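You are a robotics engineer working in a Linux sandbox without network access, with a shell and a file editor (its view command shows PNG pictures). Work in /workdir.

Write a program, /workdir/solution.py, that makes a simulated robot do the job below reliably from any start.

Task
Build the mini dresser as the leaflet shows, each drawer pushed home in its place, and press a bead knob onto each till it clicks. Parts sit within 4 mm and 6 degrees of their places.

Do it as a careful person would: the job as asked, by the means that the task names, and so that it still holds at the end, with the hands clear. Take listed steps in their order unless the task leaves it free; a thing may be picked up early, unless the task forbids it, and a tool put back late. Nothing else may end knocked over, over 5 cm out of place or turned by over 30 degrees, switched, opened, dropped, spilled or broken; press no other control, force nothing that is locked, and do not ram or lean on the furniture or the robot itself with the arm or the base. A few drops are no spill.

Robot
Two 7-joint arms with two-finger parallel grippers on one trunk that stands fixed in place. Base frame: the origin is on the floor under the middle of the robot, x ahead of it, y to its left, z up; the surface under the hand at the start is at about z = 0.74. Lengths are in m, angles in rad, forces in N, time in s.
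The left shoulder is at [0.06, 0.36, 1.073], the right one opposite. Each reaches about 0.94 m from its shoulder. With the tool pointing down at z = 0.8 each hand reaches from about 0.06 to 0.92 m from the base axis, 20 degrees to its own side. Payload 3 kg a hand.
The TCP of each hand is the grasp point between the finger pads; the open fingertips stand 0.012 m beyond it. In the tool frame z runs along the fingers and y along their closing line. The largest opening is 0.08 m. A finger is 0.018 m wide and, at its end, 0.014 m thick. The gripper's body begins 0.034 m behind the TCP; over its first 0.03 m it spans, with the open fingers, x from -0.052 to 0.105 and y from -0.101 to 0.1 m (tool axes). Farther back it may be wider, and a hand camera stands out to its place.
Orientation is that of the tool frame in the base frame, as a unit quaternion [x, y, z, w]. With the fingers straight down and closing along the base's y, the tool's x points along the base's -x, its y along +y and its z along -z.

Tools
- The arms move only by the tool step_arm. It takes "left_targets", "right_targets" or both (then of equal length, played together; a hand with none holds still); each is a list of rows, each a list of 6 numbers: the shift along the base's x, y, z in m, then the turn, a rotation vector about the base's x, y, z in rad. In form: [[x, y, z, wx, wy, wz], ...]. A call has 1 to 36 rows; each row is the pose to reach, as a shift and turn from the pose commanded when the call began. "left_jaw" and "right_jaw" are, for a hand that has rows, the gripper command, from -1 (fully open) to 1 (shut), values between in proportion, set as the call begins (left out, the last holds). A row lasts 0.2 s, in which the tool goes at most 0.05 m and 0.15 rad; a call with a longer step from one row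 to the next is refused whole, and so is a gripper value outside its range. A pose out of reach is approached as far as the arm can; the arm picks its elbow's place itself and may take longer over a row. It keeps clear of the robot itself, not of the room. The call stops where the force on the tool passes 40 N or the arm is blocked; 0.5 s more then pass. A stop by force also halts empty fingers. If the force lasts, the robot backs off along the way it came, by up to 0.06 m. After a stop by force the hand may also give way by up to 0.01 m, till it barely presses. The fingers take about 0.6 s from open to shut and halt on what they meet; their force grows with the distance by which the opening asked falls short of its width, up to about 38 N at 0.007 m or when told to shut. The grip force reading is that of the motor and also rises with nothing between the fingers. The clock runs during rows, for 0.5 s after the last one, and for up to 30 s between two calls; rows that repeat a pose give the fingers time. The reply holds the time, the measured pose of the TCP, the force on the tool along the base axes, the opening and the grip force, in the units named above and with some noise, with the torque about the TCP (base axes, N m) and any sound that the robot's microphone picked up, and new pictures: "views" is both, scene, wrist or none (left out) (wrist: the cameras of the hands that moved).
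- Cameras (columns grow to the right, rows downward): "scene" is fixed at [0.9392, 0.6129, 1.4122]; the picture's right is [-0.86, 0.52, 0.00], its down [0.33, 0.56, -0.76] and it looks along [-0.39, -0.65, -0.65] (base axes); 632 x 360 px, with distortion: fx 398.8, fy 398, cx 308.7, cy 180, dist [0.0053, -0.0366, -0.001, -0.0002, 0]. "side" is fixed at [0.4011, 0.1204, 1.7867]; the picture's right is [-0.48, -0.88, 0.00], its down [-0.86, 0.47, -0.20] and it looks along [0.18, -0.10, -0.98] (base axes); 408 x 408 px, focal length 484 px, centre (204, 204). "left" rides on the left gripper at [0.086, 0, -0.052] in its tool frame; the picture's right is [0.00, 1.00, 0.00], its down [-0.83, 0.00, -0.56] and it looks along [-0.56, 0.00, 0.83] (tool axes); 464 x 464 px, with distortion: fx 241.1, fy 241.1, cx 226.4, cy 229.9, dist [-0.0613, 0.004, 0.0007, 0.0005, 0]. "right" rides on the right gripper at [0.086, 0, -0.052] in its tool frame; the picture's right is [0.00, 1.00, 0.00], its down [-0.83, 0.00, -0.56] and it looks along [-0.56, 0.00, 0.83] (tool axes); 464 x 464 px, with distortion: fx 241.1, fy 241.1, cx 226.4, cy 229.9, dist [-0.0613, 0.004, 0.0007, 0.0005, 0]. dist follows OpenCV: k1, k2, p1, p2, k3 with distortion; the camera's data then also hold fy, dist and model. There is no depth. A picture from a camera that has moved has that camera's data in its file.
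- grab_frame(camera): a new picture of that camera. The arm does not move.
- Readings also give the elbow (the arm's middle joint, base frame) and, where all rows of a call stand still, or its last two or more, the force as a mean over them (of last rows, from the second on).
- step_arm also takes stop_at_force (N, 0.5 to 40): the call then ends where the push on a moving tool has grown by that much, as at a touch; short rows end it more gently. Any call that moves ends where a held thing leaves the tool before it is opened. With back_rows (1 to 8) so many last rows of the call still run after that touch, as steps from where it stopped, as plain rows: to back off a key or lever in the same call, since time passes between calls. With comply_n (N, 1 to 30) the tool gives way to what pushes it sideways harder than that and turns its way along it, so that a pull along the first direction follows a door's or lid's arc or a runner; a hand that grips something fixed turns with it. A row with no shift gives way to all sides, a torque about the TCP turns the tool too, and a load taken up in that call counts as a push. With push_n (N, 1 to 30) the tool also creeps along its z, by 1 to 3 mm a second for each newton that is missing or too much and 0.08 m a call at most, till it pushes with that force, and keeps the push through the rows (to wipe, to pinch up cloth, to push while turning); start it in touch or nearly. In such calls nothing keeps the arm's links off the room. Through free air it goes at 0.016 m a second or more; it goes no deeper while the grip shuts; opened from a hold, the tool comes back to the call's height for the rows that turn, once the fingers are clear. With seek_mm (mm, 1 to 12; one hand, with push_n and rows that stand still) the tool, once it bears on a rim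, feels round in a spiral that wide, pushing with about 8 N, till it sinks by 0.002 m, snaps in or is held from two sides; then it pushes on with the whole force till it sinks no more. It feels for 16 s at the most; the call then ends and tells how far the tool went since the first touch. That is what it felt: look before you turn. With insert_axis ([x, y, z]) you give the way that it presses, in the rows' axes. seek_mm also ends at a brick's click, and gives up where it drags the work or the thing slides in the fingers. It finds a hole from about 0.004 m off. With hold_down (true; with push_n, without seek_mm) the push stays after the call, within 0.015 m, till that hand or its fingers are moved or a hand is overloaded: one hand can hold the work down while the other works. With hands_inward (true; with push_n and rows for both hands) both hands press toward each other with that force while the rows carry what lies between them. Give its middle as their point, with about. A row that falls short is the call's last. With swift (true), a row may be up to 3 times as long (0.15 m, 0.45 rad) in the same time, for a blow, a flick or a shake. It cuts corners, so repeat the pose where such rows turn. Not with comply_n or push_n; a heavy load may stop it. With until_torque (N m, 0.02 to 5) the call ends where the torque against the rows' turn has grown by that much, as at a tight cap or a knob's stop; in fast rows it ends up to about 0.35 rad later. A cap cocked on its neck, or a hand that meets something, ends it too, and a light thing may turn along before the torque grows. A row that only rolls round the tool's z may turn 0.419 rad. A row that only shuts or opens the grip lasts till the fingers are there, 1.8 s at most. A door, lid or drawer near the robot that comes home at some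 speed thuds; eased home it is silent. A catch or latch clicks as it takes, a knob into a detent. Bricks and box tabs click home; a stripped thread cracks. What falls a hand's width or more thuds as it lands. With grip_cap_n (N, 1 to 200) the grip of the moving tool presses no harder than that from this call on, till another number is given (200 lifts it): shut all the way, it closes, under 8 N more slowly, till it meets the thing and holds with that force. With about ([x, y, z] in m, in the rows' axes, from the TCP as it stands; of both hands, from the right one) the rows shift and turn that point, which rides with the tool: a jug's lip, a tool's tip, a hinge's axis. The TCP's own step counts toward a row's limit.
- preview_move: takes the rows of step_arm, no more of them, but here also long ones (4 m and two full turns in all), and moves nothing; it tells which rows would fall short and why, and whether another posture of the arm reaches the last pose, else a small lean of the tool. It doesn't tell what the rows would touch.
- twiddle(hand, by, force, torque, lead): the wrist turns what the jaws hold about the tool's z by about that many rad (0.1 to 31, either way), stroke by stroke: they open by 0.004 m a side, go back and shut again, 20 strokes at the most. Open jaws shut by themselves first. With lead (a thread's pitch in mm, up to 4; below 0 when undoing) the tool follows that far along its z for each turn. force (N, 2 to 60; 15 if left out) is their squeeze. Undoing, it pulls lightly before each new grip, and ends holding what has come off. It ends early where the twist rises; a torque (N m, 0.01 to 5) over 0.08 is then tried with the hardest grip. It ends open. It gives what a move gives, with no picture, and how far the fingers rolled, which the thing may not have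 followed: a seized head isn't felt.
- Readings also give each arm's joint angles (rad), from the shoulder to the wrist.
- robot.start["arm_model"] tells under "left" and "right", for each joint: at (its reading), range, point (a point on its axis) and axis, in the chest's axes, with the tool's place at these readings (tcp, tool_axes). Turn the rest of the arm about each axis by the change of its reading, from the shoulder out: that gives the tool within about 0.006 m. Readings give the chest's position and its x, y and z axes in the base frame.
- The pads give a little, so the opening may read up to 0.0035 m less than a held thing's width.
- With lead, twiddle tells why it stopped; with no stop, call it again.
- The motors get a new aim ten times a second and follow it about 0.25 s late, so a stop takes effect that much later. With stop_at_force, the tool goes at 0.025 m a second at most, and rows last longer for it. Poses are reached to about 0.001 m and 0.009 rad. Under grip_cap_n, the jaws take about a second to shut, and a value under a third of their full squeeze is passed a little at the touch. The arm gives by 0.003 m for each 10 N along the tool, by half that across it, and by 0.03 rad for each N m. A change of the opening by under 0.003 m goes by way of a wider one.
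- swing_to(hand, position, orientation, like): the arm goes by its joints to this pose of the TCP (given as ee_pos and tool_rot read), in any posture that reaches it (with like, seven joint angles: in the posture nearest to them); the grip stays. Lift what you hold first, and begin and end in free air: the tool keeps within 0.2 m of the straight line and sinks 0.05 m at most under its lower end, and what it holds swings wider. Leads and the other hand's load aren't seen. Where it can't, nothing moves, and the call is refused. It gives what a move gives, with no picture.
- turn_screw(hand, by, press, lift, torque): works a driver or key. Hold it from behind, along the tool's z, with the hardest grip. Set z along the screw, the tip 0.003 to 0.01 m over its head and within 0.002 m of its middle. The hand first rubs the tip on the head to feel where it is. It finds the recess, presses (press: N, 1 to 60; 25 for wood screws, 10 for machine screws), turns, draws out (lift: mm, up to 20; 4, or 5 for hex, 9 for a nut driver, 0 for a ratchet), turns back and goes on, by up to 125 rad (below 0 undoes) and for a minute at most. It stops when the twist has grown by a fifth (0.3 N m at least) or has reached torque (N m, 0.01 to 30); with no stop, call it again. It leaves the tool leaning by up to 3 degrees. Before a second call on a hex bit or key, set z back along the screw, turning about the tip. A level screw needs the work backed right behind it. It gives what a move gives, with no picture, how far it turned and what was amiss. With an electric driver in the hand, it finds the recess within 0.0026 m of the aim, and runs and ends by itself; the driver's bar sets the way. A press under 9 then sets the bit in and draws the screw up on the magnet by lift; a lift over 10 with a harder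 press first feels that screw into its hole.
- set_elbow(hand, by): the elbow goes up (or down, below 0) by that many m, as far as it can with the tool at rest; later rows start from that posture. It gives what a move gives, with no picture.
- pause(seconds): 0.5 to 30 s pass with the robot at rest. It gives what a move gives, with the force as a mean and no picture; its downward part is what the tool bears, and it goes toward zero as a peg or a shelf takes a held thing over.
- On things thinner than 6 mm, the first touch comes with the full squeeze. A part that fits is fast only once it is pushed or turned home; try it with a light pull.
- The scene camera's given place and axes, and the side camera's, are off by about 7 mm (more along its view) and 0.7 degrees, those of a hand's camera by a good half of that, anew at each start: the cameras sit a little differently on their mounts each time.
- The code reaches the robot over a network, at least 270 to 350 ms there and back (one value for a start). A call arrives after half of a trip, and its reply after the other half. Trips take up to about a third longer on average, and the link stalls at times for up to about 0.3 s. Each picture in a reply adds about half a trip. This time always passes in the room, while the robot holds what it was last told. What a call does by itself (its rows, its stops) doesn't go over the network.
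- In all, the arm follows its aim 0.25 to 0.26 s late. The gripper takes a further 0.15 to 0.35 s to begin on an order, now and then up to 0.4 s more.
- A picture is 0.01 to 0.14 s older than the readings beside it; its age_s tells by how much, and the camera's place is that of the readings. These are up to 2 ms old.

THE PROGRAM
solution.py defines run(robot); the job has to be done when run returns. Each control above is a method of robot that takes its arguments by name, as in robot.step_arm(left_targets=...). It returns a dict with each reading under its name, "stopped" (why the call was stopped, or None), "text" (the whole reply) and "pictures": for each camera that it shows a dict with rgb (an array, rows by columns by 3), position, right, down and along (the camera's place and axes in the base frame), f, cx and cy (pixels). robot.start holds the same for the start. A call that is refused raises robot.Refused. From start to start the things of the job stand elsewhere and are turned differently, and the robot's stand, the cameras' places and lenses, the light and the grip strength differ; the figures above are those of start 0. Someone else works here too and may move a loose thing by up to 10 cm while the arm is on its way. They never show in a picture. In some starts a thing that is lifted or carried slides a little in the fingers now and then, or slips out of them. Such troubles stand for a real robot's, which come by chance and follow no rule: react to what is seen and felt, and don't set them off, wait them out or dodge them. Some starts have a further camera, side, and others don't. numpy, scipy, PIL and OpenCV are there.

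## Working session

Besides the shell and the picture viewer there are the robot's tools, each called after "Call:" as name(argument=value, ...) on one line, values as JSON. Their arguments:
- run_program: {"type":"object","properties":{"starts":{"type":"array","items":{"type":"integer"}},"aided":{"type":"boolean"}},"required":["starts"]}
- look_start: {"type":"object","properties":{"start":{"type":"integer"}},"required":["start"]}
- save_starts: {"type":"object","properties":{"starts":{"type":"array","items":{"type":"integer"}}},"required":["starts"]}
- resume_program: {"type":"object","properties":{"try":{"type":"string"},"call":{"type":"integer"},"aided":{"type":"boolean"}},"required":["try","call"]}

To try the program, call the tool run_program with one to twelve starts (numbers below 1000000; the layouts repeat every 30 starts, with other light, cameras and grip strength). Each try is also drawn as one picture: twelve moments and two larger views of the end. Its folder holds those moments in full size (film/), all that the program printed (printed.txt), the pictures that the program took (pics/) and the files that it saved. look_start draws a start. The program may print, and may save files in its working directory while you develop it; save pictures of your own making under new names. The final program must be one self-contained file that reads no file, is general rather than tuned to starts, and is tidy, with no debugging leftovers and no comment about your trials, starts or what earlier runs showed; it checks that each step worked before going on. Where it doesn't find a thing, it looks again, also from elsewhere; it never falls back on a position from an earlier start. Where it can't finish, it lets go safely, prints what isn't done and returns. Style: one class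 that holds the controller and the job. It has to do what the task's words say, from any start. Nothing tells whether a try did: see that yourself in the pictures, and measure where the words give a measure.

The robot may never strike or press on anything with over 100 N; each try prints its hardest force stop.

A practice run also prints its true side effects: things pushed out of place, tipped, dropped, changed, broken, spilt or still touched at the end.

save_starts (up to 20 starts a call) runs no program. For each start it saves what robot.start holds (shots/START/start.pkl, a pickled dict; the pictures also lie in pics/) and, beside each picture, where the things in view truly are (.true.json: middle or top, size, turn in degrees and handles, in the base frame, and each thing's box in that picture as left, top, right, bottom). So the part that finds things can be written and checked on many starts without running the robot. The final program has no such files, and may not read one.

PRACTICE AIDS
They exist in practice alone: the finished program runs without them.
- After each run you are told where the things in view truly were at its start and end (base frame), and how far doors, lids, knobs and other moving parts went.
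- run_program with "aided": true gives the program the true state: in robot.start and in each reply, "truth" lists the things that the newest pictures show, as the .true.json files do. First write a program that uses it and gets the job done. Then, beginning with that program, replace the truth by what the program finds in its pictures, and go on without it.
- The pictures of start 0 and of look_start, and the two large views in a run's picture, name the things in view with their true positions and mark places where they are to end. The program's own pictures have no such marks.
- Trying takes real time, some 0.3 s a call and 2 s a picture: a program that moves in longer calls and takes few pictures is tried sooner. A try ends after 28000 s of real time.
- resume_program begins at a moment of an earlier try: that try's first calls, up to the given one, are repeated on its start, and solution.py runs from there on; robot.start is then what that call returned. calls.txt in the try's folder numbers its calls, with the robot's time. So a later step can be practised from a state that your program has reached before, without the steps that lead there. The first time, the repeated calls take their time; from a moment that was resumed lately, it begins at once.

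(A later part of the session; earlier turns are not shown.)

```bash
cd /workdir/w && cat src/a_geo.py src/b_kit.py
```

```text
"""Builds the mini dresser: panels, shelves, top, drawers and bead knobs, in the leaflet's order.

The parts are found by their colour in the hand cameras' pictures and measured by fitting their models to the edges
there. Every fit is made by feel and checked in a new picture. Poses are 4 x 4 matrices in metres; lengths and angles
written as plain numbers are millimetres and degrees.
"""

from contextlib import suppress
from copy import copy
from functools import lru_cache, partial
from itertools import combinations, product, takewhile
from types import SimpleNamespace

import cv2
import numpy as np
from scipy.spatial import ConvexHull
from scipy.spatial.transform import Rotation

MM = 0.001
DEG = np.pi / 180
UNITS = np.repeat([MM, DEG], 3)
X, Y, Z = np.eye(3)
DOWN = np.diag([-1.0, 1.0, -1.0])


# ---------------------------------------------------------------- poses

def frame(position=(0, 0, 0), rotation=np.eye(3)):
    pose = np.eye(4)
    pose[:3, :3], pose[:3, 3] = rotation, position
    return pose


def twist(vector):
    """Pose from a shift and a rotation vector."""
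    return frame(vector[:3], cv2.Rodrigues(np.array(vector[3:], float))[0])


def at(x=0.0, y=0.0, z=0.0, yaw=0.0, pitch=0.0, roll=0.0):
    """Pose from millimetres and degrees."""
    return frame(np.array([x, y, z]) * MM, Rotation.from_euler('ZYX', [yaw, pitch, roll], degrees=True).as_matrix())


def tool(x=0.0, y=0.0, z=0.0, yaw=0.0, tilt=0.0, roll=0.0):
    """Hand pointing down, turned by yaw, then leaned towards +x by tilt and towards +y by roll (mm, degrees)."""
    turn = Rotation.from_euler('XYZ', [roll, -tilt, yaw], degrees=True).as_matrix()
    return frame(np.array([x, y, z]) * MM, turn @ DOWN)


def coordinates(pose, middle):
    """The arguments of tool for a pose, with the yaw within half a turn of middle."""
    roll, tilt, yaw = Rotation.from_matrix(pose[:3, :3] @ DOWN).as_euler('XYZ', degrees=True)
    return np.r_[pose[:3, 3] / MM, (yaw - middle + 180) % 360 + middle - 180, -tilt, roll]


def inverse(pose):
    return frame(-pose[:3, 3] @ pose[:3, :3], pose[:3, :3].T)


def apply(pose, points):
    return np.asarray(points) @ pose[:3, :3].T + pose[:3, 3]


def moved(pose, shift):
    return frame(pose[:3, 3] + shift, pose[:3, :3])


def raised(pose, height):
    return moved(pose, height * MM * Z)


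def gap(start, end):
    """Shift and rotation vector that lead from one pose to another."""
    return np.r_[end[:3, 3] - start[:3, 3], Rotation.from_matrix(end[:3, :3] @ start[:3, :3].T).as_rotvec()]


def stepped(pose, step):
    """A pose changed by a shift and a rotation vector, as gap gives them."""
    return frame(pose[:3, 3] + step[:3], twist(step)[:3, :3] @ pose[:3, :3])


def offset(reference, pose):
    """Shift in mm and turn in degrees of a pose, in the axes of a reference."""
    return gap(np.eye(4), inverse(reference) @ pose) / UNITS


def apart(one, other):
    """Distance in mm and angle in degrees between two poses."""
    return np.linalg.norm(offset(one, other).reshape(2, 3), axis=1)


def unit(vectors):
    return vectors / (np.linalg.norm(vectors, axis=-1, keepdims=True) + 1e-12)


# ---------------------------------------------------------------- shapes

# Typical log(R/G), log(G/B) of each material.
CHROMA = {'wood': (0.17, 0.23), 'white': (0.02, -0.05), 'yellow': (0.09, 0.69), 'orange': (0.45, 0.53),
          'teal': (-0.69, 0.1), 'blue': (-0.52, -0.47), 'purple': (0.35, -0.58), 'pink': (0.6, -0.33),
          'brown': (0.38, 0.1), 'groove': (0.09, 0.69), 'hand': (0.0, 0.0)}
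PAINTS = list(CHROMA)


def solid(corners, paint, faces=None):
    """Convex body with corners in mm; faces may give the paint of the two faces across one axis."""
    corners = np.array(corners, float) * MM
    planes = np.unique(ConvexHull(corners).equations.round(7) + 0.0, axis=0)
    touches = np.abs(corners @ planes[:, :3].T + planes[:, 3]) < 1e-6
    edges = [(corners[i], corners[j]) for i, j in combinations(range(len(corners)), 2)
             if (touches[i] & touches[j]).sum() > 1]
    paints = np.full(len(planes), PAINTS.index(paint))
    if faces:
        paints[np.abs(planes[:, :3] @ faces[0]) > 0.99] = PAINTS.index(faces[1])
    return SimpleNamespace(corners=corners, planes=planes, edges=np.array(edges), paints=paints)


def box(x, y, z, paint, faces=None):
    """Each extent is a (low, high) pair or a half width."""
    return solid(list(product(*[span if np.ndim(span) else (-span, span) for span in (x, y, z)])), paint, faces)


def thing(name, paint, solids, **more):
    corners = np.vstack([body.corners for body in solids])
    outline = np.vstack([np.linspace(a, b, int(np.linalg.norm(b - a) / (4 * MM)) + 2)
                         for body in solids for a, b in body.edges])
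    return SimpleNamespace(name=name, paint=paint, solids=solids, corners=corners, outline=outline, pose=None,
                           stand=None, loose=False, handled=False, doubted=False, oriented=False, misses=[],
                           radius=np.linalg.norm(corners, axis=1).max(), **more)


def cast(things, origin, rays):
    """First surface met by each unit ray: distance, index of the thing, paint and normal."""
    hit = SimpleNamespace(depth=np.full(len(rays), 9.0), index=np.full(len(rays), -1),
                          paint=np.zeros(len(rays), int), normal=np.zeros((len(rays), 3)))
    for index, item in enumerate(things):
        start, local = apply(inverse(item.pose), origin), rays @ item.pose[:3, :3]
        near = np.flatnonzero(start @ start - (local @ start) ** 2 < item.radius ** 2)
        local = local[near]
        for body in item.solids if len(near) else ():
            slope = local @ body.planes[:, :3].T + 1e-12
            reach = -(body.planes[:, :3] @ start + body.planes[:, 3]) / slope
            enter = np.where(slope < 0, reach, -9.0)
            first = enter.max(1)
            met = (first > 0) & (first < np.where(slope < 0, 9.0, reach).min(1)) & (first < hit.depth[near])
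            face, ray = enter[met].argmax(1), near[met]
            hit.depth[ray], hit.index[ray], hit.paint[ray] = first[met], index, body.paints[face]
            hit.normal[ray] = body.planes[face, :3] @ item.pose[:3, :3].T
    return hit


def clearance(movers, things):
    """Least distance between two groups of things, up to 2 cm; negative where they overlap."""
    least = 0.02
    for pair in product(movers, things):
        if np.linalg.norm(pair[0].pose[:3, 3] - pair[1].pose[:3, 3]) < pair[0].radius + pair[1].radius + least:
            for one, other in pair, pair[::-1]:
                points = apply(inverse(one.pose) @ other.pose, other.outline)
                points = points[((points > one.corners.min(0) - least) & (points < one.corners.max(0) + least)).all(1)]
                for body in one.solids if len(points) else ():
                    least = min(least, (points @ body.planes[:, :3].T + body.planes[:, 3]).max(1).min())
    return least


# ---------------------------------------------------------------- pictures

MOUNT = frame([0.0863, 0, -0.0518], Rotation.from_euler('ZY', [90, 0], degrees=True).as_matrix())
MOUNT[:3, :3] = Rotation.from_euler('Y', -34.22, degrees=True).as_matrix() @ MOUNT[:3, :3]


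def viewpoint(target, distance, yaw=0.0, lean=0.0):
    """Tool pose whose camera looks at a point from a distance in mm."""
    pose = at(yaw=yaw) @ tool(tilt=lean)
    return moved(pose, target - apply(pose @ MOUNT, distance * MM * Z))


def project(view, points, camera=None):
    """Pixels of points in the base frame; points far outside the field of view are sent off the picture."""
    camera = view.camera if camera is None else camera
    local = (points - camera[:3, 3]) @ camera[:3, :3]
    x, y = np.clip(local[:, :2] / np.maximum(local[:, 2:], 1e-4), -1.5, 1.5).T
    k1, k2, p1, p2, k3 = view.distortion
    r = x * x + y * y
    radial = 1 + r * (k1 + r * (k2 + r * k3))
    return np.c_[x * radial + 2 * p1 * x * y + p2 * (r + 2 * x * x),
                 y * radial + 2 * p2 * x * y + p1 * (r + 2 * y * y)] * view.focal + view.centre


def sight(view, pixels):
    """Unit rays through pixels, in the base frame."""
    flat = ((np.reshape(pixels, (-1, 1, 2)) - view.centre) / view.focal).astype(np.float64)
    flat = cv2.undistortPoints(flat, np.eye(3), view.distortion).reshape(-1, 2)
    return unit(np.c_[flat, np.ones(len(flat))]) @ view.camera[:3, :3].T


def on_level(view, pixels, height):
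    """Where the rays through pixels meet a level plane."""
    rays, origin = sight(view, pixels), view.camera[:3, 3]
    return origin + rays * ((height - origin[2]) / np.minimum(rays[:, 2], -0.02))[:, None]


def develop(picture):
    """A picture with its lens data, its camera's given pose, and its log-chroma planes, balanced on the board."""
    rgb = cv2.GaussianBlur(picture['rgb'].astype(np.float32), (0, 0), 0.7)
    logs = np.log(cv2.GaussianBlur(rgb, (0, 0), 0.7) + 4)
    chroma = logs[..., :2] - logs[..., 1:]
    wooden = (np.abs(chroma - CHROMA['wood']) < 0.11).all(2)
    level = np.median(rgb.max(2))
    if wooden.mean() > 0.03:
        chroma += np.float32(CHROMA['wood']) - np.median(chroma[wooden], 0)
        level = np.percentile(rgb[wooden].max(1), 70)
    chroma *= 0.7 / np.maximum(np.linalg.norm(chroma, axis=2, keepdims=True), 0.7)
    left, _, right = np.linalg.svd(np.array([picture['right'], picture['down'], picture['along']]).T)
    given = frame(picture['position'], left @ right)
    return SimpleNamespace(rgb=rgb, chroma=chroma, level=level, given=given, camera=given,
                           size=np.array(rgb.shape[1::-1]), centre=np.array([picture['cx'], picture['cy']]),
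                           focal=np.array([picture['f'], picture.get('fy', picture['f'])]),
                           distortion=np.array(picture.get('dist', np.zeros(5)), float), blind=[], masks={})


def find_edges(view, item, others, reach):
    """Pairs the visible edges of a thing with the edges in the picture within reach pixels of them.

    Returns points in the thing's frame, the pixels found for them, the edge normals there,
    and how many points were looked for.
    """
    edges = np.vstack([body.edges for body in item.solids])
    ends = project(view, apply(item.pose, edges.reshape(-1, 3))).reshape(-1, 2, 2)
    length = np.linalg.norm(ends[:, 1] - ends[:, 0], axis=1)
    counts = np.where(length < 4, 0, np.clip(length / 4, 3, 30)).astype(int)
    which = np.repeat(np.arange(len(edges)), counts)
    share = np.concatenate([np.arange(1, count + 1) / (count + 1) for count in counts])
    direction = edges[which, 1] - edges[which, 0]
    local = edges[which, 0] + share[:, None] * direction
    points, tangent, origin = apply(item.pose, local), unit(direction) @ item.pose[:3, :3].T, view.camera[:3, 3]
    pixels, distance = project(view, points), np.linalg.norm(points - origin, axis=1)
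    aside = unit(np.cross(tangent, points - origin)) * (1.3 * distance / view.focal[0])[:, None]
    scene = [item] + others + view.blind
    on, before, after = (cast(scene, origin, unit(points + side * aside - origin)) for side in (0, -1, 1))
    mine = [(hit.index == 0) & (hit.depth < distance + 0.02) for hit in (before, after)]
    step = np.array(list(CHROMA.values()))
    step = step[after.paint] - step[before.paint]
    contrast = np.linalg.norm(step, axis=1)
    differ = ((before.paint != after.paint) | ((before.normal * after.normal).sum(1) < 0.8)
              | (np.abs(before.depth - after.depth) > 0.02))
    keep = ((on.depth > distance - 0.7 * MM) & (mine[0] | mine[1]) & differ
            & (pixels > 4).all(1) & (pixels < view.size - 5).all(1))
    for hit in before, after:
        keep &= (hit.index == 0) | (hit.depth > distance - 3 * MM)
    if reach > 2.5 and (keep & (contrast > 0.3)).sum() > 0.3 * keep.sum():
        keep &= contrast > 0.3
    local, points, pixels, step, contrast = (a[keep] for a in (local, points, pixels, step, contrast))
    if not keep.any():
        return local, pixels, pixels, 0
    along = unit(project(view, points + tangent[keep] * 1e-4) - pixels)
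    normal = along[:, ::-1] * [1, -1]
    normal *= np.sign(((project(view, points + aside[keep]) - pixels) * normal).sum(1))[:, None]

    offsets = np.arange(-reach - 2, reach + 2.01, 0.5)

    def profile(image):
        line = pixels[:, None] + offsets[:, None] * normal[:, None]
        return np.mean([cv2.remap(image, (line + side * along[:, None]).astype(np.float32), None, cv2.INTER_CUBIC,
                                  borderMode=cv2.BORDER_REPLICATE) for side in (-1, 0, 1)], 0)

    rgb, chroma = profile(view.rgb), profile(view.chroma)
    slope = np.linalg.norm(rgb[:, 2:] - rgb[:, :-2], axis=2)[:, 2:-2]
    peak = (slope[:, 1:-1] >= slope[:, :-2]) & (slope[:, 1:-1] >= slope[:, 2:]) & (slope[:, 1:-1] > 2.5)
    fitting = ((chroma[:, 8:] - chroma[:, :-8]) * step[:, None]).sum(2) / (contrast[:, None] ** 2 + 1e-9)
    fitting = np.where(contrast[:, None] > 0.3, np.clip(fitting - 0.05, 0, 0.6), 1)
    merit = peak * np.sqrt(slope[:, 1:-1]) * fitting * np.exp(-0.5 * (offsets[4:-4] / reach) ** 2)
    row, best = np.arange(len(merit)), merit.argmax(1)
    a, b, c = (slope[row, best + i] for i in range(3))
    shift = offsets[4:-4][best] + 0.25 * (a - c) / np.minimum(a - 2 * b + c, -1e-6)
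    found = merit[row, best] > 0
    return local[found], (pixels + shift[:, None] * normal)[found], normal[found], len(found)


def solve(misfit, spread, guess, scale):
    """Robust least squares for pixel misfits, with a prior of the given spread about zero."""
    free = np.flatnonzero(spread)
    guess = guess.copy()
    errors = misfit(guess)
    slopes = np.array([(misfit(guess + 1e-6 * np.eye(len(guess))[i]) - errors) * 1e6 for i in free])
    prior, change = 1 / np.asarray(spread)[free] ** 2, np.zeros(len(free))
    for width in scale * np.array([3, 2, 1.5, 1, 1, 1]):
        weighted = slopes / (1 + ((errors + change @ slopes) / width) ** 2) / max(scale, 0.7) ** 2
        change = -np.linalg.solve(weighted @ slopes.T + np.diag(prior), weighted @ errors + prior * guess[free])
    guess[free] += change
    return guess


# ---------------------------------------------------------------- the kit

def clipped(a, b, cut_a, cut_b):
    """Outline of a rectangle with half sizes a and b whose corners are cut off."""
    return [(u * s, v * t) for u, v in ((a, b - cut_b), (a - cut_a, b)) for s in (-1, 1) for t in (-1, 1)]


def grooves(level, half):
    """The four grooves of the plinth or the top, as dark marks on its face."""
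    z = (level - 0.02, level + 0.02)
    return ([box((-45.5, 35.5), (y - half, y + half), z, 'groove') for y in (-60.5, 0, 60.5)]
            + [box((41.5 - half, 41.5 + half), 64, z, 'groove')])


def panel_shape(half, rails=()):
    body = solid([(x, y, z) for x, z in clipped(half, 57, 2, 2) for y in (-2.5, 2.5)], 'wood', (Y, 'purple'))
    return [body] + [solid([(x * end, y * side, z) for x, z in ((34, -4), (27.5, 1)) for end in (-1, 1)
                            for y in (2.5, 8.5)], 'wood') for side in rails]


def drawer_shape(paint):
    return [box((-37.5, -32.5), 27, 21, paint), box((42.5, 45.5), 26, (-21, 14), paint),
            box((-32.5, 45.5), (23, 26), (-21, 14), paint), box((-32.5, 45.5), (-26, -23), (-21, 14), paint),
            box((-32.5, 42.5), 23, (-20.9, -18), paint, (Z, 'white')), box((-44.8, -37.5), 2.1, 2.1, 'brown')]


def bead_shape():
    rings = ((8.5, 8.1), (-5, 8.1), (-8.6, 5.7))
    return [solid([(x, y, z) for x, r in rings for y, z in clipped(r, r, 0.586 * r, 0.586 * r)], 'brown')]


def make_kit():
    """The parts by name. Each has its seat in the plinth's frame: top centre, x to the back, y to the left."""
    shelf = [solid([(x, y, z) for x, y in clipped(41.5, 27, 7, 2.5) for z in (-2.5, 2.5)], 'wood', (Z, 'white'))]
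    top = [box(53, 76, 6, 'yellow'), box(6.5, 22, (6, 21), 'wood')] + grooves(-6, 5.5)
    kit = [thing('plinth', 'yellow', [box(53, 76, (-18, 0), 'yellow')] + grooves(0, 3), seat=at(), rest=18),
           thing('back panel', 'purple', panel_shape(63.5), seat=at(41.5, 0, 43, yaw=90), rest=57),
           thing('right panel', 'purple', panel_shape(40, [1]), seat=at(-5, -60.5, 43), rest=57),
           thing('middle panel', 'purple', panel_shape(40, [1, -1]), seat=at(-5, 0, 43), rest=57),
           thing('left panel', 'purple', panel_shape(40, [-1]), seat=at(-5, 60.5, 43), rest=57),
           thing('right shelf', 'white', shelf, seat=at(-3.5, -30.25, 46.5), rest=11.5),
           thing('left shelf', 'white', shelf, seat=at(-3.5, 30.25, 46.5), rest=11.5),
           thing('top', 'yellow', top, seat=at(0, 0, 98), rest=6)]
    places = {'pink': (30.25, 21), 'teal': (-30.25, 21), 'orange': (30.25, 70), 'blue': (-30.25, 70)}
    kit += [thing(f'{paint} drawer', paint, drawer_shape(paint), seat=at(-6.5, y, z), rest=21)
            for paint, (y, z) in places.items()]
    kit += [thing(f'{paint} knob', 'brown', bead_shape(), seat=at(-53, y, z), rest=8.1)
            for paint, (y, z) in places.items()]
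    return {part.name: part for part in kit}


def rack_under(part):
    """The frame in which a panel stands, or the two bars on which a shelf lies."""
    rack = thing('rack', 'wood', [box(part.corners[:, 0].max() / MM + 7, 10, (-57, -45), 'wood')]
                 if part.paint == 'purple' else [box((x - 4, x + 4), 20, (-11.5, -2.5), 'wood') for x in (-25, 25)])
    rack.pose = part.pose
    return rack


@lru_cache(None)
def hand_shape(opening):
    """The gripper with its camera and wrist, in the tool frame; opening in mm."""
    half = opening / 2
    shank = ((9.5, 1, -7), (9.5, 15, -7), (12, 3, -35), (12, 28, -35))
    fingers = [body for side in (-1, 1) for body in (
        box(9.5, sorted((side * half, side * (half + 14))), (-7, 12), 'hand'),
        solid([(x * end, side * (half + y), z) for x, y, z in shank for end in (-1, 1)], 'hand'))]
    palm = solid([(x * end, y, z) for x, z in ((20, -34), (30, -90)) for end in (-1, 1) for y in (-101, 101)], 'hand')
    camera = solid([(x, y, z) for x, z in ((96, -46), (113, -70), (95, -83), (77, -59)) for y in (-13, 13)], 'hand')
    return thing('hand', 'hand', fingers + [palm, camera, box((-52, -20), 17, (-90, -43), 'hand'),
                                            box(50, 50, (-240, -90), 'hand')])
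```

```bash
cd /workdir/w && cat src/c_fit.py
```

```text
# ---------------------------------------------------------------- finding and measuring

# Doubt about the pose of a flat part that may lie propped up on something.
PROPPED = (5, 5, 8, 6, 6, 4)


def refine(item, views, others, spread, reaches=(6, 3, 1.5, 1.5)):
    """Moves a thing onto its edges in the pictures; spread is its doubt in mm and degrees along its own axes.

    Returns the share of its visible edges that were found in place.
    """
    spread = spread * UNITS
    prior, guess, support = item.pose, np.zeros(6), 0.0
    for reach in reaches:
        found = [find_edges(view, item, others, reach) for view in views]

        def misfit(change):
            pose = prior @ twist(change)
            return np.concatenate([((project(view, apply(pose, local)) - pixels) * normals).sum(1)
                                   for view, (local, pixels, normals, _) in zip(views, found)])

        guess = solve(misfit, spread, guess, max(0.35, reach / 5))
        item.pose = prior @ twist(guess)
        support = (np.abs(misfit(guess)) < 0.8).sum() / max(sum(edges[3] for edges in found), 12)
    return support


def paint_mask(view, paint):
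    """True where a picture shows this paint."""
    if paint not in view.masks:
        a, b = view.chroma[..., 0], view.chroma[..., 1]
        light = np.clip(view.rgb.max(2), 0, 255).astype(np.uint8)
        if paint == 'white':
            mask = np.linalg.norm(view.chroma - CHROMA['white'], axis=2) < 0.14
        elif paint == 'brown':
            mask = (light < 0.57 * view.level) & (a > b + 0.02) & (a > 0.15) & (b > -0.08) & (a < 0.58)
        else:
            hues = np.array([np.arctan2(*CHROMA[name][::-1]) for name in PAINTS[2:8]])
            mask = np.cos(np.arctan2(b, a)[..., None] - hues).argmax(2) == PAINTS.index(paint) - 2
            mask &= np.hypot(a, b) > (0.53 if paint in ('yellow', 'orange') else 0.35)
            if paint == 'yellow':
                mask &= light > 0.55 * cv2.dilate(light, np.ones((7, 7)))
        view.masks[paint] = mask
    return view.masks[paint]


def overlap(item, view, others):
    """How well a thing accounts for its paint in the picture, from 0 to 1."""
    corners = project(view, apply(item.pose, item.corners))
    low, high = corners.min(0), corners.max(0)
    margin = 0.1 * (high - low).max()
    low, high = np.maximum(low - margin, 0).astype(int), np.minimum(high + margin, view.size).astype(int)
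    if (high - low < 5).any():
        return 0.0
    step = int(np.sqrt((high - low).prod() / 1500)) + 1
    pixels = np.mgrid[low[0]:high[0]:step, low[1]:high[1]:step].reshape(2, -1).T
    hit = cast([item] + others + view.blind, view.camera[:3, 3], sight(view, pixels))
    due = (hit.index == 0) & (hit.paint == PAINTS.index(item.paint))
    seen = paint_mask(view, item.paint)[pixels[:, 1], pixels[:, 0]] & (hit.index <= 0)
    return (due & seen).sum() / max((due | seen).sum(), 30)


def halves(view, pixels, floor):
    """Splits a patch in which two things may touch."""
    flat = on_level(view, pixels, floor)[:, :2]
    flat -= flat.mean(0)
    first = flat @ np.linalg.eigh(flat.T @ flat)[1][:, 1] > 0
    for _ in range(8):
        one, other = flat[first].mean(0), flat[~first].mean(0)
        first = (flat - (one + other) / 2) @ (one - other) > 0
    return [pixels[first], pixels[~first]]


def patches(view, paint, others, floor):
    """Pixels of each patch of a paint that the other things, where they stand above the floor, do not account for."""
    labels = cv2.connectedComponents(paint_mask(view, paint).astype(np.uint8), connectivity=4)[1]
    for label in 1 + np.flatnonzero(np.bincount(labels.ravel())[1:] > 25):
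        whole = np.argwhere(labels == label)[:, ::-1]
        for pixels in [whole] + (halves(view, whole, floor) if paint == 'yellow' else []):
            origin, rays = view.camera[:3, 3], sight(view, pixels[::len(pixels) // 100 + 1])
            hit = cast(others + view.blind, origin, rays)
            on_yellow = (hit.paint == PAINTS.index('yellow')) & (paint == 'white')
            if ((origin[2] + hit.depth * rays[:, 2] < floor) | on_yellow).mean() > 0.4:
                yield pixels


def standing_guesses(item, view, pixels, floor):
    """Poses of a panel on edge whose top edge bounds a patch."""
    foot = view.camera[:2, 3]
    flat = (on_level(view, pixels, floor + 2 * item.rest * MM)[:, :2] - foot).astype(np.float32)
    hull = cv2.approxPolyDP(cv2.convexHull(flat), 4 * MM, True)[:, 0]
    a, b = max(zip(hull, np.roll(hull, -1, 0)), key=lambda side: np.linalg.det(side))
    along = unit(b - a)
    middle = foot + (a + b) / 2 + 3 * MM * along[::-1] * [1, -1]
    if abs(np.linalg.norm(b - a) / np.ptp(item.corners[:, 0]) - 1) > 0.25:
        return []
    along *= np.sign(along @ item.seat[:2, 0])
    return [at(*middle / MM, floor / MM + item.rest, np.arctan2(along[1], along[0]) / DEG)]


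def lying_guesses(item, view, pixels, floor):
    """Poses of a thing at rest, one for each turn, whose outline is centred on a patch."""
    def middle(points):
        hull = cv2.moments(cv2.convexHull(points.astype(np.float32)))
        return on_level(view, np.array([hull['m10'], hull['m01']]) / (hull['m00'] + 1e-9), level)[0], hull['m00']

    level = floor + item.rest * MM
    centre, area = middle(pixels)
    guesses = []
    for yaw in range(-180, 180, 10):
        pose = moved(at(yaw=yaw), centre)
        drawn, due = middle(project(view, apply(pose, item.corners)))
        if 0.45 < area / (due + 1) < 1.5:
            guesses.append(moved(pose, centre - drawn))
    return guesses


def propped_guesses(item, view, pixels):
    """Poses of a flat rectangular part, at any slope, whose corners lie on those of a patch."""
    rays = sight(view, cv2.convexHull(pixels)) @ view.camera[:3, :3]
    hull = cv2.approxPolyDP((rays[:, :2] / rays[:, 2:]).astype(np.float32), 0.005, True)[:, 0]
    if len(hull) < 4:
        return []
    starts = np.c_[hull, np.ones(len(hull))]
    ends = np.roll(starts, -1, 0)
    sides = np.cross(starts, ends)[np.sort(np.linalg.norm(ends - starts, axis=1).argsort()[-4:])]
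    corners = np.cross(sides, np.roll(sides, 1, 0))
    face = item.corners.max(0) * [(1, 1, 0), (1, -1, 0), (-1, -1, 0), (-1, 1, 0)]
    guesses = []
    for turn in 0, 1:
        flat = np.roll(corners[:, :2] / (corners[:, 2:] + 1e-12), turn, 0).copy()
        _, turns, shifts, _ = cv2.solvePnPGeneric(face, flat, np.eye(3), None, flags=cv2.SOLVEPNP_IPPE)
        guesses += [view.camera @ twist(np.r_[shift, turn].ravel()) for turn, shift in zip(turns, shifts)]
    return [pose for pose in guesses if pose[2, 2] > 0.4]


def spot(item, view, others, floor, allowed=lambda position: True):
    """Searches a whole picture for a thing at rest. Returns a score from 0 to 1 and the best pose."""
    trial, found = copy(item), [(0.0, None)]
    standing, fallen_shelf = item.paint == 'purple', item.paint == 'white' and item.handled

    def rated(pose):
        trial.pose = pose
        return overlap(trial, view, others)

    for pixels in patches(view, item.paint, others, floor):
        guesses = (standing_guesses if standing else lying_guesses)(item, view, pixels, floor)
        if guesses and allowed(guesses[0][:3, 3]):
            guess = max(guesses, key=rated)
            for yaw in [0] if standing else range(0, 360, 45 if item.paint == 'brown' else 180):
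                if rated(guess @ at(yaw=yaw)) > 0.3:
                    support = refine(trial, [view], others, (8, 8, 1, 0, 0, 15), (10, 5, 2.5, 1.5))
                    if item.name == 'top' or fallen_shelf:
                        support = refine(trial, [view], others, PROPPED, (8, 5, 2.5, 1.5, 1.5))
                    found.append((support * rated(trial.pose), trial.pose))
        for guess in propped_guesses(item, view, pixels) if fallen_shelf else ():
            if allowed(guess[:3, 3]) and 0 < guess[2, 3] - floor < 0.07 and rated(guess) > 0.7:
                score = refine(trial, [view], others, PROPPED, (8, 5, 2.5, 1.5, 1.5)) * rated(trial.pose)
                if score > 0.72:
                    found.append((score - 0.05, trial.pose))
    return max(found, key=lambda pair: pair[0])


def calibrate(views, plinth):
    """Fits the camera's error on its mount together with the plinth's place. Returns the error and the support."""
    spread = np.r_[(4, 4, 7, 0.8, 0.8, 0.8) * UNITS, (20, 20, 0, 0, 0, 5) * UNITS]
    prior, guess = plinth.pose, np.zeros(12)
    for reach in 16, 8, 4, 2, 1.5:
        found = [find_edges(view, plinth, [], reach) for view in views]

        def misfit(change):
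            mount, pose = twist(change[:6]), prior @ twist(change[6:])
            return np.concatenate([((project(view, apply(pose, local), view.given @ mount) - pixels) * normals).sum(1)
                                   for view, (local, pixels, normals, _) in zip(views, found)])

        guess = solve(misfit, spread, guess, max(0.3, reach / 5))
        plinth.pose = prior @ twist(guess[6:])
        for view in views:
            view.camera = view.given @ twist(guess[:6])
    return twist(guess[:6]), (np.abs(misfit(guess)) < 0.8).sum() / max(sum(edges[3] for edges in found), 12)


def shade(view, pose, points):
    """Mean brightness at points given in mm in a thing's frame."""
    pixels = project(view, apply(pose, np.array(points) * MM)).astype(np.float32)
    return cv2.remap(view.rgb, pixels[None], None, cv2.INTER_LINEAR, borderMode=cv2.BORDER_REPLICATE).mean()
```

```bash
cd /workdir/w && sed -n 1,470p src/d_robot.py
```

```text
# ---------------------------------------------------------------- the robot

BOARD_HEIGHT = 0.748
ATTEMPTS = 12
STALLS = 6
FOUND = 0.3
FRONT = (-180, 40)
KNOB_GRIP = tool(-7.7, 0, 9.2, *FRONT)
HANDOVERS = (-160, 0), (-185, 0), (-170, -50), (-170, 50)


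class DresserBuilder:
    """The left hand assembles. The right hand watches it and passes it the parts that lie on the right.

    A step that goes wrong raises RuntimeError and is begun again from what the cameras then show.
    """

    def __init__(self, robot):
        self.robot = robot
        self.kit = make_kit()
        self.plinth = self.kit['plinth']
        self.built, self.racks, self.clicked = [], [], False
        self.left, self.right = self.hands = [
            SimpleNamespace(name=name, side=side, mount=np.eye(4), bias=np.zeros(3), load=None, strained=False)
            for name, side in (('left', 1), ('right', -1))]
        self.read(robot.start)
        for hand in self.hands:
            shift = offset(hand.pose @ MOUNT, develop(robot.start['pictures'][hand.name]).given)[:3]
            hand.lens = MOUNT @ at(*shift * (np.abs(shift) > 2))
            self.view(hand, robot.start)
            hand.aim = hand.pose

    # ------------------------------------------------------------ moving

    def read(self, reply):
        self.text = reply['text']
        if 'snap' in self.text or 'pop' in self.text:
            self.clicked = self.text.rfind('snap') > self.text.rfind('pop')
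        for hand in self.hands:
            turn = Rotation.from_quat(reply[f'{hand.name}_tool_rot']).as_matrix()
            hand.force = np.array(reply[f'{hand.name}_wrist_force'])
            hand.joints = reply[f'{hand.name}_joint angles']
            hand.opening = reply[f'{hand.name}_gripper_width'] / MM
            self.update(hand, frame(reply[f'{hand.name}_ee_pos'] + hand.bias, turn))

    @staticmethod
    def update(hand, pose):
        hand.pose = pose
        if hand.load:
            hand.load.pose = pose @ hand.hold

    @staticmethod
    def route(hand, poses, pace, eased=True):
        """Poses that lead through the given ones, at most pace mm and a fifth as many degrees apart."""
        stops, path = [coordinates(pose, -70 * hand.side) for pose in poses], []
        for start, end in zip(stops, stops[1:]):
            rows = max(np.linalg.norm(end[:3] - start[:3]) / pace, np.abs(end[3:] - start[3:]).sum() / 8)
            if rows > 0.001:
                share = np.linspace(0, 1, int(rows * (1.5 if eased else 1)) + 2)[1:]
                share = share * share * (3 - 2 * share) if eased else share
                path += [tool(*(start + part * (end - start))) for part in share]
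        return path or poses[-1:]

    def play(self, hand, path, **options):
        """Sends a path to the arm and keeps track of the commanded pose. Returns whether it ended at a touch."""
        while path:
            rows = list(takewhile(lambda row: np.linalg.norm(row[3:]) < 2.8, (gap(hand.aim, p) for p in path[:36])))
            reply = self.robot.step_arm(**{f'{hand.name}_targets': [row.tolist() for row in rows]}, **options)
            self.read(reply)
            touched, reached = 'changed by as much as was asked' in self.text, path[len(rows) - 1]
            if touched:
                line = unit(rows[-1][:3])
                reached = moved(hand.aim, line * (line @ gap(hand.aim, hand.pose)[:3]))
            stopped = bool(reply['stopped']) and not touched
            astray = stopped or (apart(reached, hand.pose) > (5, 3)).any()
            hand.aim, path = hand.pose if astray else reached, path[len(rows):]
            if astray: self.mark('short', hand.name, self.text)  #DBG
            if not touched and np.linalg.norm(hand.force) < 2 and np.abs(rows[-1][:3]).max() > 3 * MM:
                hand.aim = stepped(hand.aim, gap(hand.aim, hand.pose) / 4)
            self.mark('aim', hand.name, hand.aim, hand.pose, touched)  #DBG
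            self.check_load(hand)
            short = astray and ('out of reach' in self.text or 'blocked' in self.text)
            hand.strained |= short
            if stopped or short and hand.load:
                raise RuntimeError(f'the {hand.name} arm {"fell short" if short else "was stopped"}')
            if touched or astray:
                return touched
        return False

    def check_load(self, hand):
        part = hand.load
        if part and not part.loose and (hand.opening < hand.width - 2.5 or 'left the tool' in self.text):
            part.loose = True
            self.read(self.robot.pause(seconds=1))
            if hand.opening < 2:
                hand.load = None
            raise RuntimeError(f'the {part.name} slipped {"in" if hand.load else "out of"} the fingers')

    def move(self, hand, *poses, pace=45, **options):
        return self.play(hand, self.route(hand, [hand.aim, *poses], pace), **options)

    def feel(self, hand, goal, force, pace):
        """Goes straight towards a pose, pace mm a row, till the given force is met."""
        return self.play(hand, self.route(hand, [hand.aim, goal], pace, eased=False), stop_at_force=force)

    def trim(self, hand, goal):
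        """Gently closes the measured gap to a pose near by."""
        for _ in range(2):
            if ((apart(hand.pose, goal) < (0.6, 0.3)).all()
                    or self.feel(hand, stepped(hand.aim, gap(hand.pose, goal)), 4, 1.2)):
                return

    def creep(self, goal, force, dip=0):
        """Pushes the left hand in short steps, giving way to what presses from the side.

        It pushes towards the dresser's back, or downward with a dip of 90 degrees.
        Returns whether it got to the goal, or a knob clicked, before the push passed the given force.
        """
        hand, axes = self.left, (self.plinth.pose @ at(pitch=dip))[:3, :3]
        for _ in range(30):
            way, felt = gap(hand.pose, goal)[:3] @ axes / MM, hand.force @ axes
            self.mark('creep', way, felt)  #DBG
            if way[0] < 0.4 or self.clicked:
                return True
            if felt[0] < -force:
                break
            aside = np.where(np.abs(felt) > 1.5, 0.12 * felt, 0.6 * way)
            self.play(hand, [moved(hand.aim, axes @ np.clip([way[0], *aside[1:]], -0.8, 0.8) * MM)] * 2)
        return False

    @staticmethod
    def jaw(hand, opening):
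        return {} if opening is None else {f'{hand.name}_jaw': 1 - opening / 40}

    def open(self, hand, opening):
        """Sets the fingers' opening in mm; 0 grips."""
        hand.load = None
        self.play(hand, [hand.aim] * 2, **self.jaw(hand, opening))

    @staticmethod
    def body(hand, pose=None, opening=0):
        shape = copy(hand_shape(round(max(opening, hand.opening) if pose is None else opening)))
        shape.pose = hand.pose if pose is None else pose
        return shape

    def around(self, *parts):
        """The located parts other than these."""
        return [other for other in self.kit.values()
                if other.pose is not None and not other.loose and not any(other is part for part in parts)]

    def room(self, hand, pose, opening, ignore=None):
        """Clearance in mm of the hand and its load at a pose."""
        movers = [self.body(hand, pose, opening)]
        if hand.load:
            movers.append(copy(hand.load))
            movers[1].pose = pose @ hand.hold
        other = self.right if hand is self.left else self.left
        things = self.around(hand.load, ignore) + self.racks + [self.body(other)]
        lowest = min(apply(mover.pose, mover.corners)[:, 2].min() for mover in movers)
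        return min(clearance(movers, things), lowest - self.floor() + 8 * MM) / MM

    def travel(self, hand, goal, opening=None, **options):
        """Goes to a pose by the lowest way that is free. Returns whether it ended at a touch."""
        if (apart(hand.aim, goal) < 1).all() and (opening is None or abs(opening - hand.opening) < 2):
            return False
        widest = max(hand.opening, opening or 0)
        first, last = self.room(hand, hand.aim, widest), self.room(hand, goal, widest)
        start, end = (coordinates(pose, -70 * hand.side) for pose in (hand.aim, goal))
        ways = [[goal]]
        for height in max(start[2], end[2]) + np.array([0, 25, 55, 95, 140]):
            up, over = (tool(*stop[:2], height, *stop[3:]) for stop in (start, end))
            turn = (start[3:] + end[3:]) / 2
            ways += [[up, *corner, over, goal] for corner in (
                [], [tool(start[0], end[1], height, *turn)], [tool(end[0], start[1], height, *turn)])]
        for wanted, way in product((min(last, 9), min(first, last, 2)), ways):
            if all(self.room(hand, pose, widest) + 1 > min(wanted, first + apart(hand.aim, pose)[0] / 4)
                   for pose in self.route(hand, [hand.aim, *way], 12, False)):
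                return self.move(hand, *way, **self.jaw(hand, opening), **options)
        raise RuntimeError(f'the {hand.name} hand has no free way')

    def unwind(self, hand):
        """Swings an arm back to its posture of the start, high in free air, if it fell short or has wound itself up."""
        if not (hand.strained or abs(hand.joints[2]) > 1 or hand.joints[4] * hand.side > 1.3):
            return
        turn = coordinates(hand.aim, -70 * hand.side)[3:]
        with suppress(RuntimeError, self.robot.Refused):
            self.travel(hand, self.plinth.pose @ tool(self.suited(-60, -160), 230 * hand.side, 260, *turn))
        if hand.pose[2, 3] > self.site(0, 0, 220)[2]:
            with suppress(self.robot.Refused):
                self.mark('unwind', hand.name, hand.joints)  #DBG
                self.read(self.robot.swing_to(hand=hand.name, position=[0.5, 0.28 * hand.side, 1.05],
                                              orientation=[0, 1, 0, 0],
                                              like=list(self.robot.start[f'{hand.name}_joint angles'])))
                hand.aim, hand.strained = hand.pose, False
                self.mark('unwound', hand.name, hand.joints)  #DBG
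        self.check_load(hand)

    def reaches(self, hand, *poses):
        rows = np.array([gap(hand.aim, pose) for pose in self.route(hand, [hand.aim, *poses], 45, False)[::-4][::-1]])
        for before, row in zip(rows, rows[1:]):
            if np.linalg.norm(row[3:] - before[3:]) > np.pi:
                row[3:] -= 2 * np.pi * unit(row[3:])
        try:
            return 'fall short' not in self.robot.preview_move(**{f'{hand.name}_targets': rows.tolist()})['text']
        except self.robot.Refused:
            return False

    def can_work(self, hand, goal, opening, part):
        """Whether the hand can come down to a pose at a part."""
        return (abs(coordinates(goal, -70 * hand.side)[3] + 70 * hand.side) < 165 and goal[2, 2] < -0.7
                and all(self.room(hand, raised(goal, height), opening, part) > 3 for height in (0, 20, 40, 65))
                and self.reaches(hand, raised(goal, 65), goal))

    # ------------------------------------------------------------ looking

    def floor(self):
        return BOARD_HEIGHT if self.plinth.pose is None else self.plinth.pose[2, 3] - self.plinth.rest * MM

    def site(self, x, y, z):
        """A point given in mm from the middle of the plinth's upper face."""
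        return apply(self.plinth.pose, np.array([x, y, z]) * MM)

    def suited(self, near, far):
        """A value between those that suit a plinth near to the robot and one far from it."""
        return np.interp(self.plinth.pose[0, 3], (0.54, 0.7), (near, far))

    def seat(self, part):
        return self.plinth.pose @ part.seat

    def on_board(self, position):
        x, y, _ = apply(inverse(self.plinth.pose), position) / MM
        return -330 < x < 95 and abs(y) < 480

    def view(self, hand, reply):
        view = develop(reply['pictures'][hand.name])
        view.camera = view.given @ hand.mount
        pose = view.given @ inverse(hand.lens)
        hand.bias = hand.bias + gap(hand.pose, pose)[:3]
        self.update(hand, pose)
        view.blind = [self.body(other) for other in self.hands]
        self.seen = getattr(self, 'seen', 0) + 1; view.number = self.seen; self.mark('view', view.number, hand.name, view.camera, [(h.pose, h.opening) for h in self.hands])  #DBG
        return view

    def look(self, hand, goal=None, opening=None):
        if goal is not None:
            self.travel(hand, goal, opening)
        return self.view(hand, self.robot.grab_frame(camera=hand.name))

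    def fit(self, part, views, spread, reaches=(6, 3, 1.5, 1.5), least=FOUND):
        """Measures a part that is about where it is thought to be. Returns a score, 0 if it is not seen there."""
        before, others = part.pose, self.around(part)
        score = refine(part, views, others, spread, reaches) * max(overlap(part, view, others) for view in views)
        self.note('fit', part, before, score, views)  #DBG
        if score < least:
            part.pose, score = before, 0
        return score

    def register(self, view):
        """Measures the plinth anew; what is built on it goes along."""
        before = self.plinth.pose
        if self.fit(self.plinth, [view], (1, 1, 0, 0, 0, 0.5), (4, 2, 1.5)):
            for part in map(self.kit.get, self.built):
                part.pose = self.plinth.pose @ inverse(before) @ part.pose

    def watch(self):
        """Pictures from both hands, the right one's brought into line with the left one's by the plinth."""
        near, far = self.look(self.left), self.look(self.right)
        self.register(near)
        plinth = copy(self.plinth)
        if refine(plinth, [far], self.around(self.plinth), (1, 1, 1, 0, 0, 0), (4, 2, 1.5)) > FOUND:
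            far.camera = moved(far.camera, gap(plinth.pose, self.plinth.pose)[:3])
        self.mark('anchor', far.number, far.camera)  #DBG
        return [near, far]

    def spot(self, part, view):
        """Searches a picture for a part at rest. Returns whether it was found."""
        others = self.around(part)
        levels = [self.floor()] + ([self.site(0, 0, 96)[2]] if part.name == 'top' and part.handled else [])
        score, pose = max((spot(part, view, others, level, self.on_board) for level in levels),
                          key=lambda pair: pair[0])
        if score > 1.4 * FOUND:
            before = part.pose  #DBG
            part.pose, part.loose, part.oriented = pose, False, part.paint != 'brown'
            self.note('spot', part, before, score, [view])  #DBG
        return score > 1.4 * FOUND

    def search(self, hand, parts, outlooks=()):
        """Looks over the hand's half of the board till the parts are found."""
        sweep = [viewpoint(self.site(x, y * hand.side, 0), distance, yaw * hand.side, -10) for x, y, distance, yaw in (
            (-130, 60, 280, 0), (-60, 270, 270, 0), (-60, 180, 250, -40), (-130, -90, 240, -30), (-170, 250, 240, 0))]
        for part in parts:
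            part.loose = True
        for outlook in [*outlooks, *sweep]:
            view = self.look(hand, outlook, 80)
            parts = [part for part in parts if not self.spot(part, view)]
            if not parts:
                return
        raise RuntimeError('could not find the ' + ', '.join(part.name for part in parts))

    def survey(self):
        """Finds the plinth, feels its height, and measures on it each hand camera's true place."""
        for x, y in (420, 0), (480, 0), (380, 60), (440, -100):
            posts = {'left': tool(x, 330 + y, 1080, -15), 'right': tool(x + 30, y - 280, 1070, 28)}
            views = {hand.name: self.look(hand, posts[hand.name], 80) for hand in self.hands}
            score, pose = max((spot(self.plinth, view, [], BOARD_HEIGHT) for view in views.values()),
                              key=lambda pair: pair[0])
            if score > 1.5 * FOUND:
                break
        else:
            raise RuntimeError('could not find the plinth')
        self.plinth.pose = pose @ at(yaw=0 if pose[0, 0] > 0 else 180)
        self.travel(self.right, self.plinth.pose @ tool(-38, 0, 35))
        if not self.feel(self.right, self.plinth.pose @ tool(-38, 0, -5), 3, 1.3):
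            raise RuntimeError('could not feel the plinth')
        self.plinth.pose[2, 3] = self.right.pose[2, 3] - 12 * MM
        self.move(self.right, raised(self.right.aim, 50))
        lean, back = self.suited(0, 14), self.suited(-20, -5)
        for hand in self.right, self.left:
            rounds = [views[hand.name]] + [
                self.look(hand, viewpoint(self.site(0, 0, 0), distance, yaw * hand.side, tilt))
                for distance, yaw, tilt in ((270, 0, back), (255, 45, lean), (225, 0, lean), (255, -90, 0))]
            hand.mount, support = calibrate(rounds, self.plinth)
            self.note('cal', self.plinth, None, support, rounds); self.mark('mount', hand.name, hand.mount)  #DBG
            if support < 0.4:
                raise RuntimeError(f'the {hand.name} camera could not be calibrated')
            if hand is self.right:
                self.park()

    def find_carcass(self):
        """Finds the panels, shelves and top. The uprights stand in their racks in the order in which they go in."""
        parts = [self.kit[name] for name in ('top', 'back panel', 'left panel', 'middle panel', 'right panel',
                                             'right shelf', 'left shelf')]
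        self.search(self.left, parts, [viewpoint(self.site(*point), *stand) for point, stand in (
            ((0, 130, 20), (230, 0, 0)), ((-20, 220, 20), (260, -35, -10)), ((-20, 200, 20), (260, 35, -5)))])
        uprights, shelves = parts[2:5], parts[5:]
        for part, pose in zip(uprights, sorted((part.pose for part in uprights), key=lambda pose: -pose[1, 3])):
            part.pose = pose
        for part, pose in zip(shelves, sorted((part.pose for part in shelves), key=lambda pose: pose[0, 3])):
            part.pose = part.stand = pose
        self.racks = [rack_under(part) for part in parts[1:]]

    # ------------------------------------------------------------ handling

    def locate(self, hand, part):
        """Measures a part from above before it is gripped; searches for it if it is no longer there."""
        view = self.look(hand)
        play = {'brown': (5, 5, 0, 0, 0, 8), 'purple': (4, 3, 0.3, 1, 0.2, 2),
                'yellow': PROPPED}.get(part.paint, (5, 5, 1, 0.5, 0.5, 5))
        least = 0.75 if part.paint == 'white' and part.handled else 0.5
        if not (self.fit(part, [view], play, least=least) or self.spot(part, view) or self.fit(part, [view], play)):
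            part.loose = True
            if hand is self.left and part.paint not in ('yellow', 'white', 'purple'):
                raise RuntimeError(f'the {part.name} is not where it was put')
            self.search(hand, [part], [viewpoint(part.pose[:3, 3], 260, 0, -10)])
        elif part.paint == 'brown':
            self.orient_knob(part, view)

    def choose_grip(self, hand, part, grips):
        """The first grip that is free and within reach: the tool's pose, the width and the opening for it.

        Grips whose fingertips may meet something come later, and those that have failed come last.
        """
        options = []
        for slack, (grip, width, opening) in product((0, 8), grips(part)):
            goal = part.pose @ grip
            lowest = apply(goal, hand_shape(opening).corners)[:, 2].min()
            options.append((raised(goal, max((self.floor() - lowest) / MM + 1.5, 0)), width, opening, slack))
        options.sort(key=lambda option: sum(apart(option[0], miss)[0] < 6 for miss in part.misses))
        for goal, width, opening, slack in options:
            if self.can_work(hand, raised(goal, slack), opening, part):
                return goal, width, opening
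        hand.strained = True
        if part.paint == 'white':
            self.drag(part)
        raise RuntimeError(f'the {part.name} lay where it could not be gripped')

    def drag(self, part):
        """Draws a shelf with the left fingertips a little way towards the free place in front of the dresser."""
        hand = self.left
        pull = 30 * MM * unit((self.site(-160, 0, 0) - part.pose[:3, 3]) * (1, 1, 0))
        for tilt, yaw in product((0, 25), (0, -90)):
            goal = moved(tool(0, 0, 15, yaw, tilt), part.pose[:3, 3])
            if all(self.can_work(hand, pose, 10, part) for pose in (raised(goal, 5), moved(goal, pull + 5 * MM * Z))):
                part.loose = True
                self.travel(hand, raised(goal, 25), 10)
                if self.feel(hand, raised(goal, -8), 2, 1.5):
                    self.move(hand, moved(hand.aim, pull), pace=4, push_n=3)
                self.mark('dragged', hand.pose, hand.force, self.text)  #DBG
                return self.move(hand, raised(hand.aim, 60))

    def pick(self, hand, part, grips, lift, stand_off=np.eye(4)):
        """Grips a part and lifts it. The grips are a function of the part, as its pose may change."""
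        if hand.load is part:
            return
        if part.loose:
            self.search(hand, [part], [viewpoint(part.pose[:3, 3], 260, 0, -10)])
        goal, width, opening = self.choose_grip(hand, part, grips)
        for _ in range(6):
            self.travel(hand, raised(goal, 65) @ stand_off, opening)
            self.locate(hand, part)
            before, (goal, width, opening) = goal, self.choose_grip(hand, part, grips)
            if (apart(before, goal) < (10, 10)).all():
                break
        else:
            raise RuntimeError(f'the {part.name} does not stay in one place')
        self.travel(hand, raised(goal, 45), opening)
        self.move(hand, raised(goal, 5), pace=7, stop_at_force=4)
        self.trim(hand, goal)
        if apart(hand.pose, goal)[0] < 8:
            self.open(hand, 0)
        if abs(hand.opening - width) > 3:
            part.misses.append(goal)
            self.open(hand, opening)
            self.move(hand, raised(hand.aim, 60))
            raise RuntimeError(f'the fingers did not close on the {part.name}')
        self.take(hand, part, goal, opening)
        self.move(hand, raised(hand.aim, lift), pace=12)

    @staticmethod
    def take(hand, part, goal, opening):
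        """Notes how a part sits in the fingers, which were sent to a goal and have centred it between them."""
        miss = offset(hand.pose, goal)
        hand.hold = hand.grip = at(miss[0], 0, miss[2]) @ inverse(goal) @ part.pose
        hand.load, hand.width, hand.source, hand.clear = part, hand.opening, part.pose, opening
        part.handled, part.stalls = True, 0

    def turn_model(self, hand):
        """Takes the load to be the other way round."""
        hand.hold, hand.grip, hand.source = (pose @ at(yaw=180) for pose in (hand.hold, hand.grip, hand.source))
        self.update(hand, hand.pose)

    def gauge(self, hand, views):
        """Measures how the load sits in the fingers. Returns how far it has slid, in mm and degrees."""
        part = hand.load
        across = np.abs(hand.hold[1, :3]) > 0.7
        spread = np.array({'brown': (2, 0.3, 0.4, 0, 1, 0.5), 'purple': (5, 0.7, 5, 0.7, 5, 0)}.get(
            part.paint, np.r_[np.where(across, 0.7, 5), np.where(across, 5, 0.7)]))
        fits = []
        for turn, drop in [(0, 0)] if part.paint == 'brown' else product((0, 9, -9), (0, 8, 16, 26)):
            part.pose = raised(hand.pose @ at(pitch=turn) @ hand.hold, -drop)
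            score = self.fit(part, views, spread, (10, 5, 2.5, 1.5))
            if score and (turn or drop):
                score = 0.88 * self.fit(part, views, spread, (5, 2.5, 1.5))
            fits.append((score, part.pose))
            if score > 0.64:
                break
        score, part.pose = max(fits, key=lambda pair: pair[0])
        if not (score or self.fit(part, views, 3 * spread, (24, 12, 6, 3, 1.5))):
            raise RuntimeError(f'the {part.name} is not seen in the fingers')
        hand.hold = inverse(hand.pose) @ part.pose
        self.mark('slid', part.name, offset(hand.grip, hand.hold))  #DBG
        return apart(hand.grip, hand.hold)

    @staticmethod
    def bearing(hand, pose):
        """The tool pose that puts the load at a pose."""
        return pose @ inverse(hand.hold)

    def lower(self, target, height, pace):
        """Lowers the left hand's load from a height onto a pose. Returns whether it got there; if not, lifts it."""
        hand = self.left
        self.move(hand, self.bearing(hand, raised(target, height)), pace=15)
        self.trim(hand, self.bearing(hand, raised(target, height)))
        for _ in range(3):
            self.feel(hand, raised(hand.aim, offset(hand.load.pose, target)[2] - 2), 4, pace)
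            self.mark('lower', hand.load.name, offset(target, hand.load.pose), hand.force)  #DBG
            short = offset(target, hand.load.pose)[2]
            if short < 2:
```

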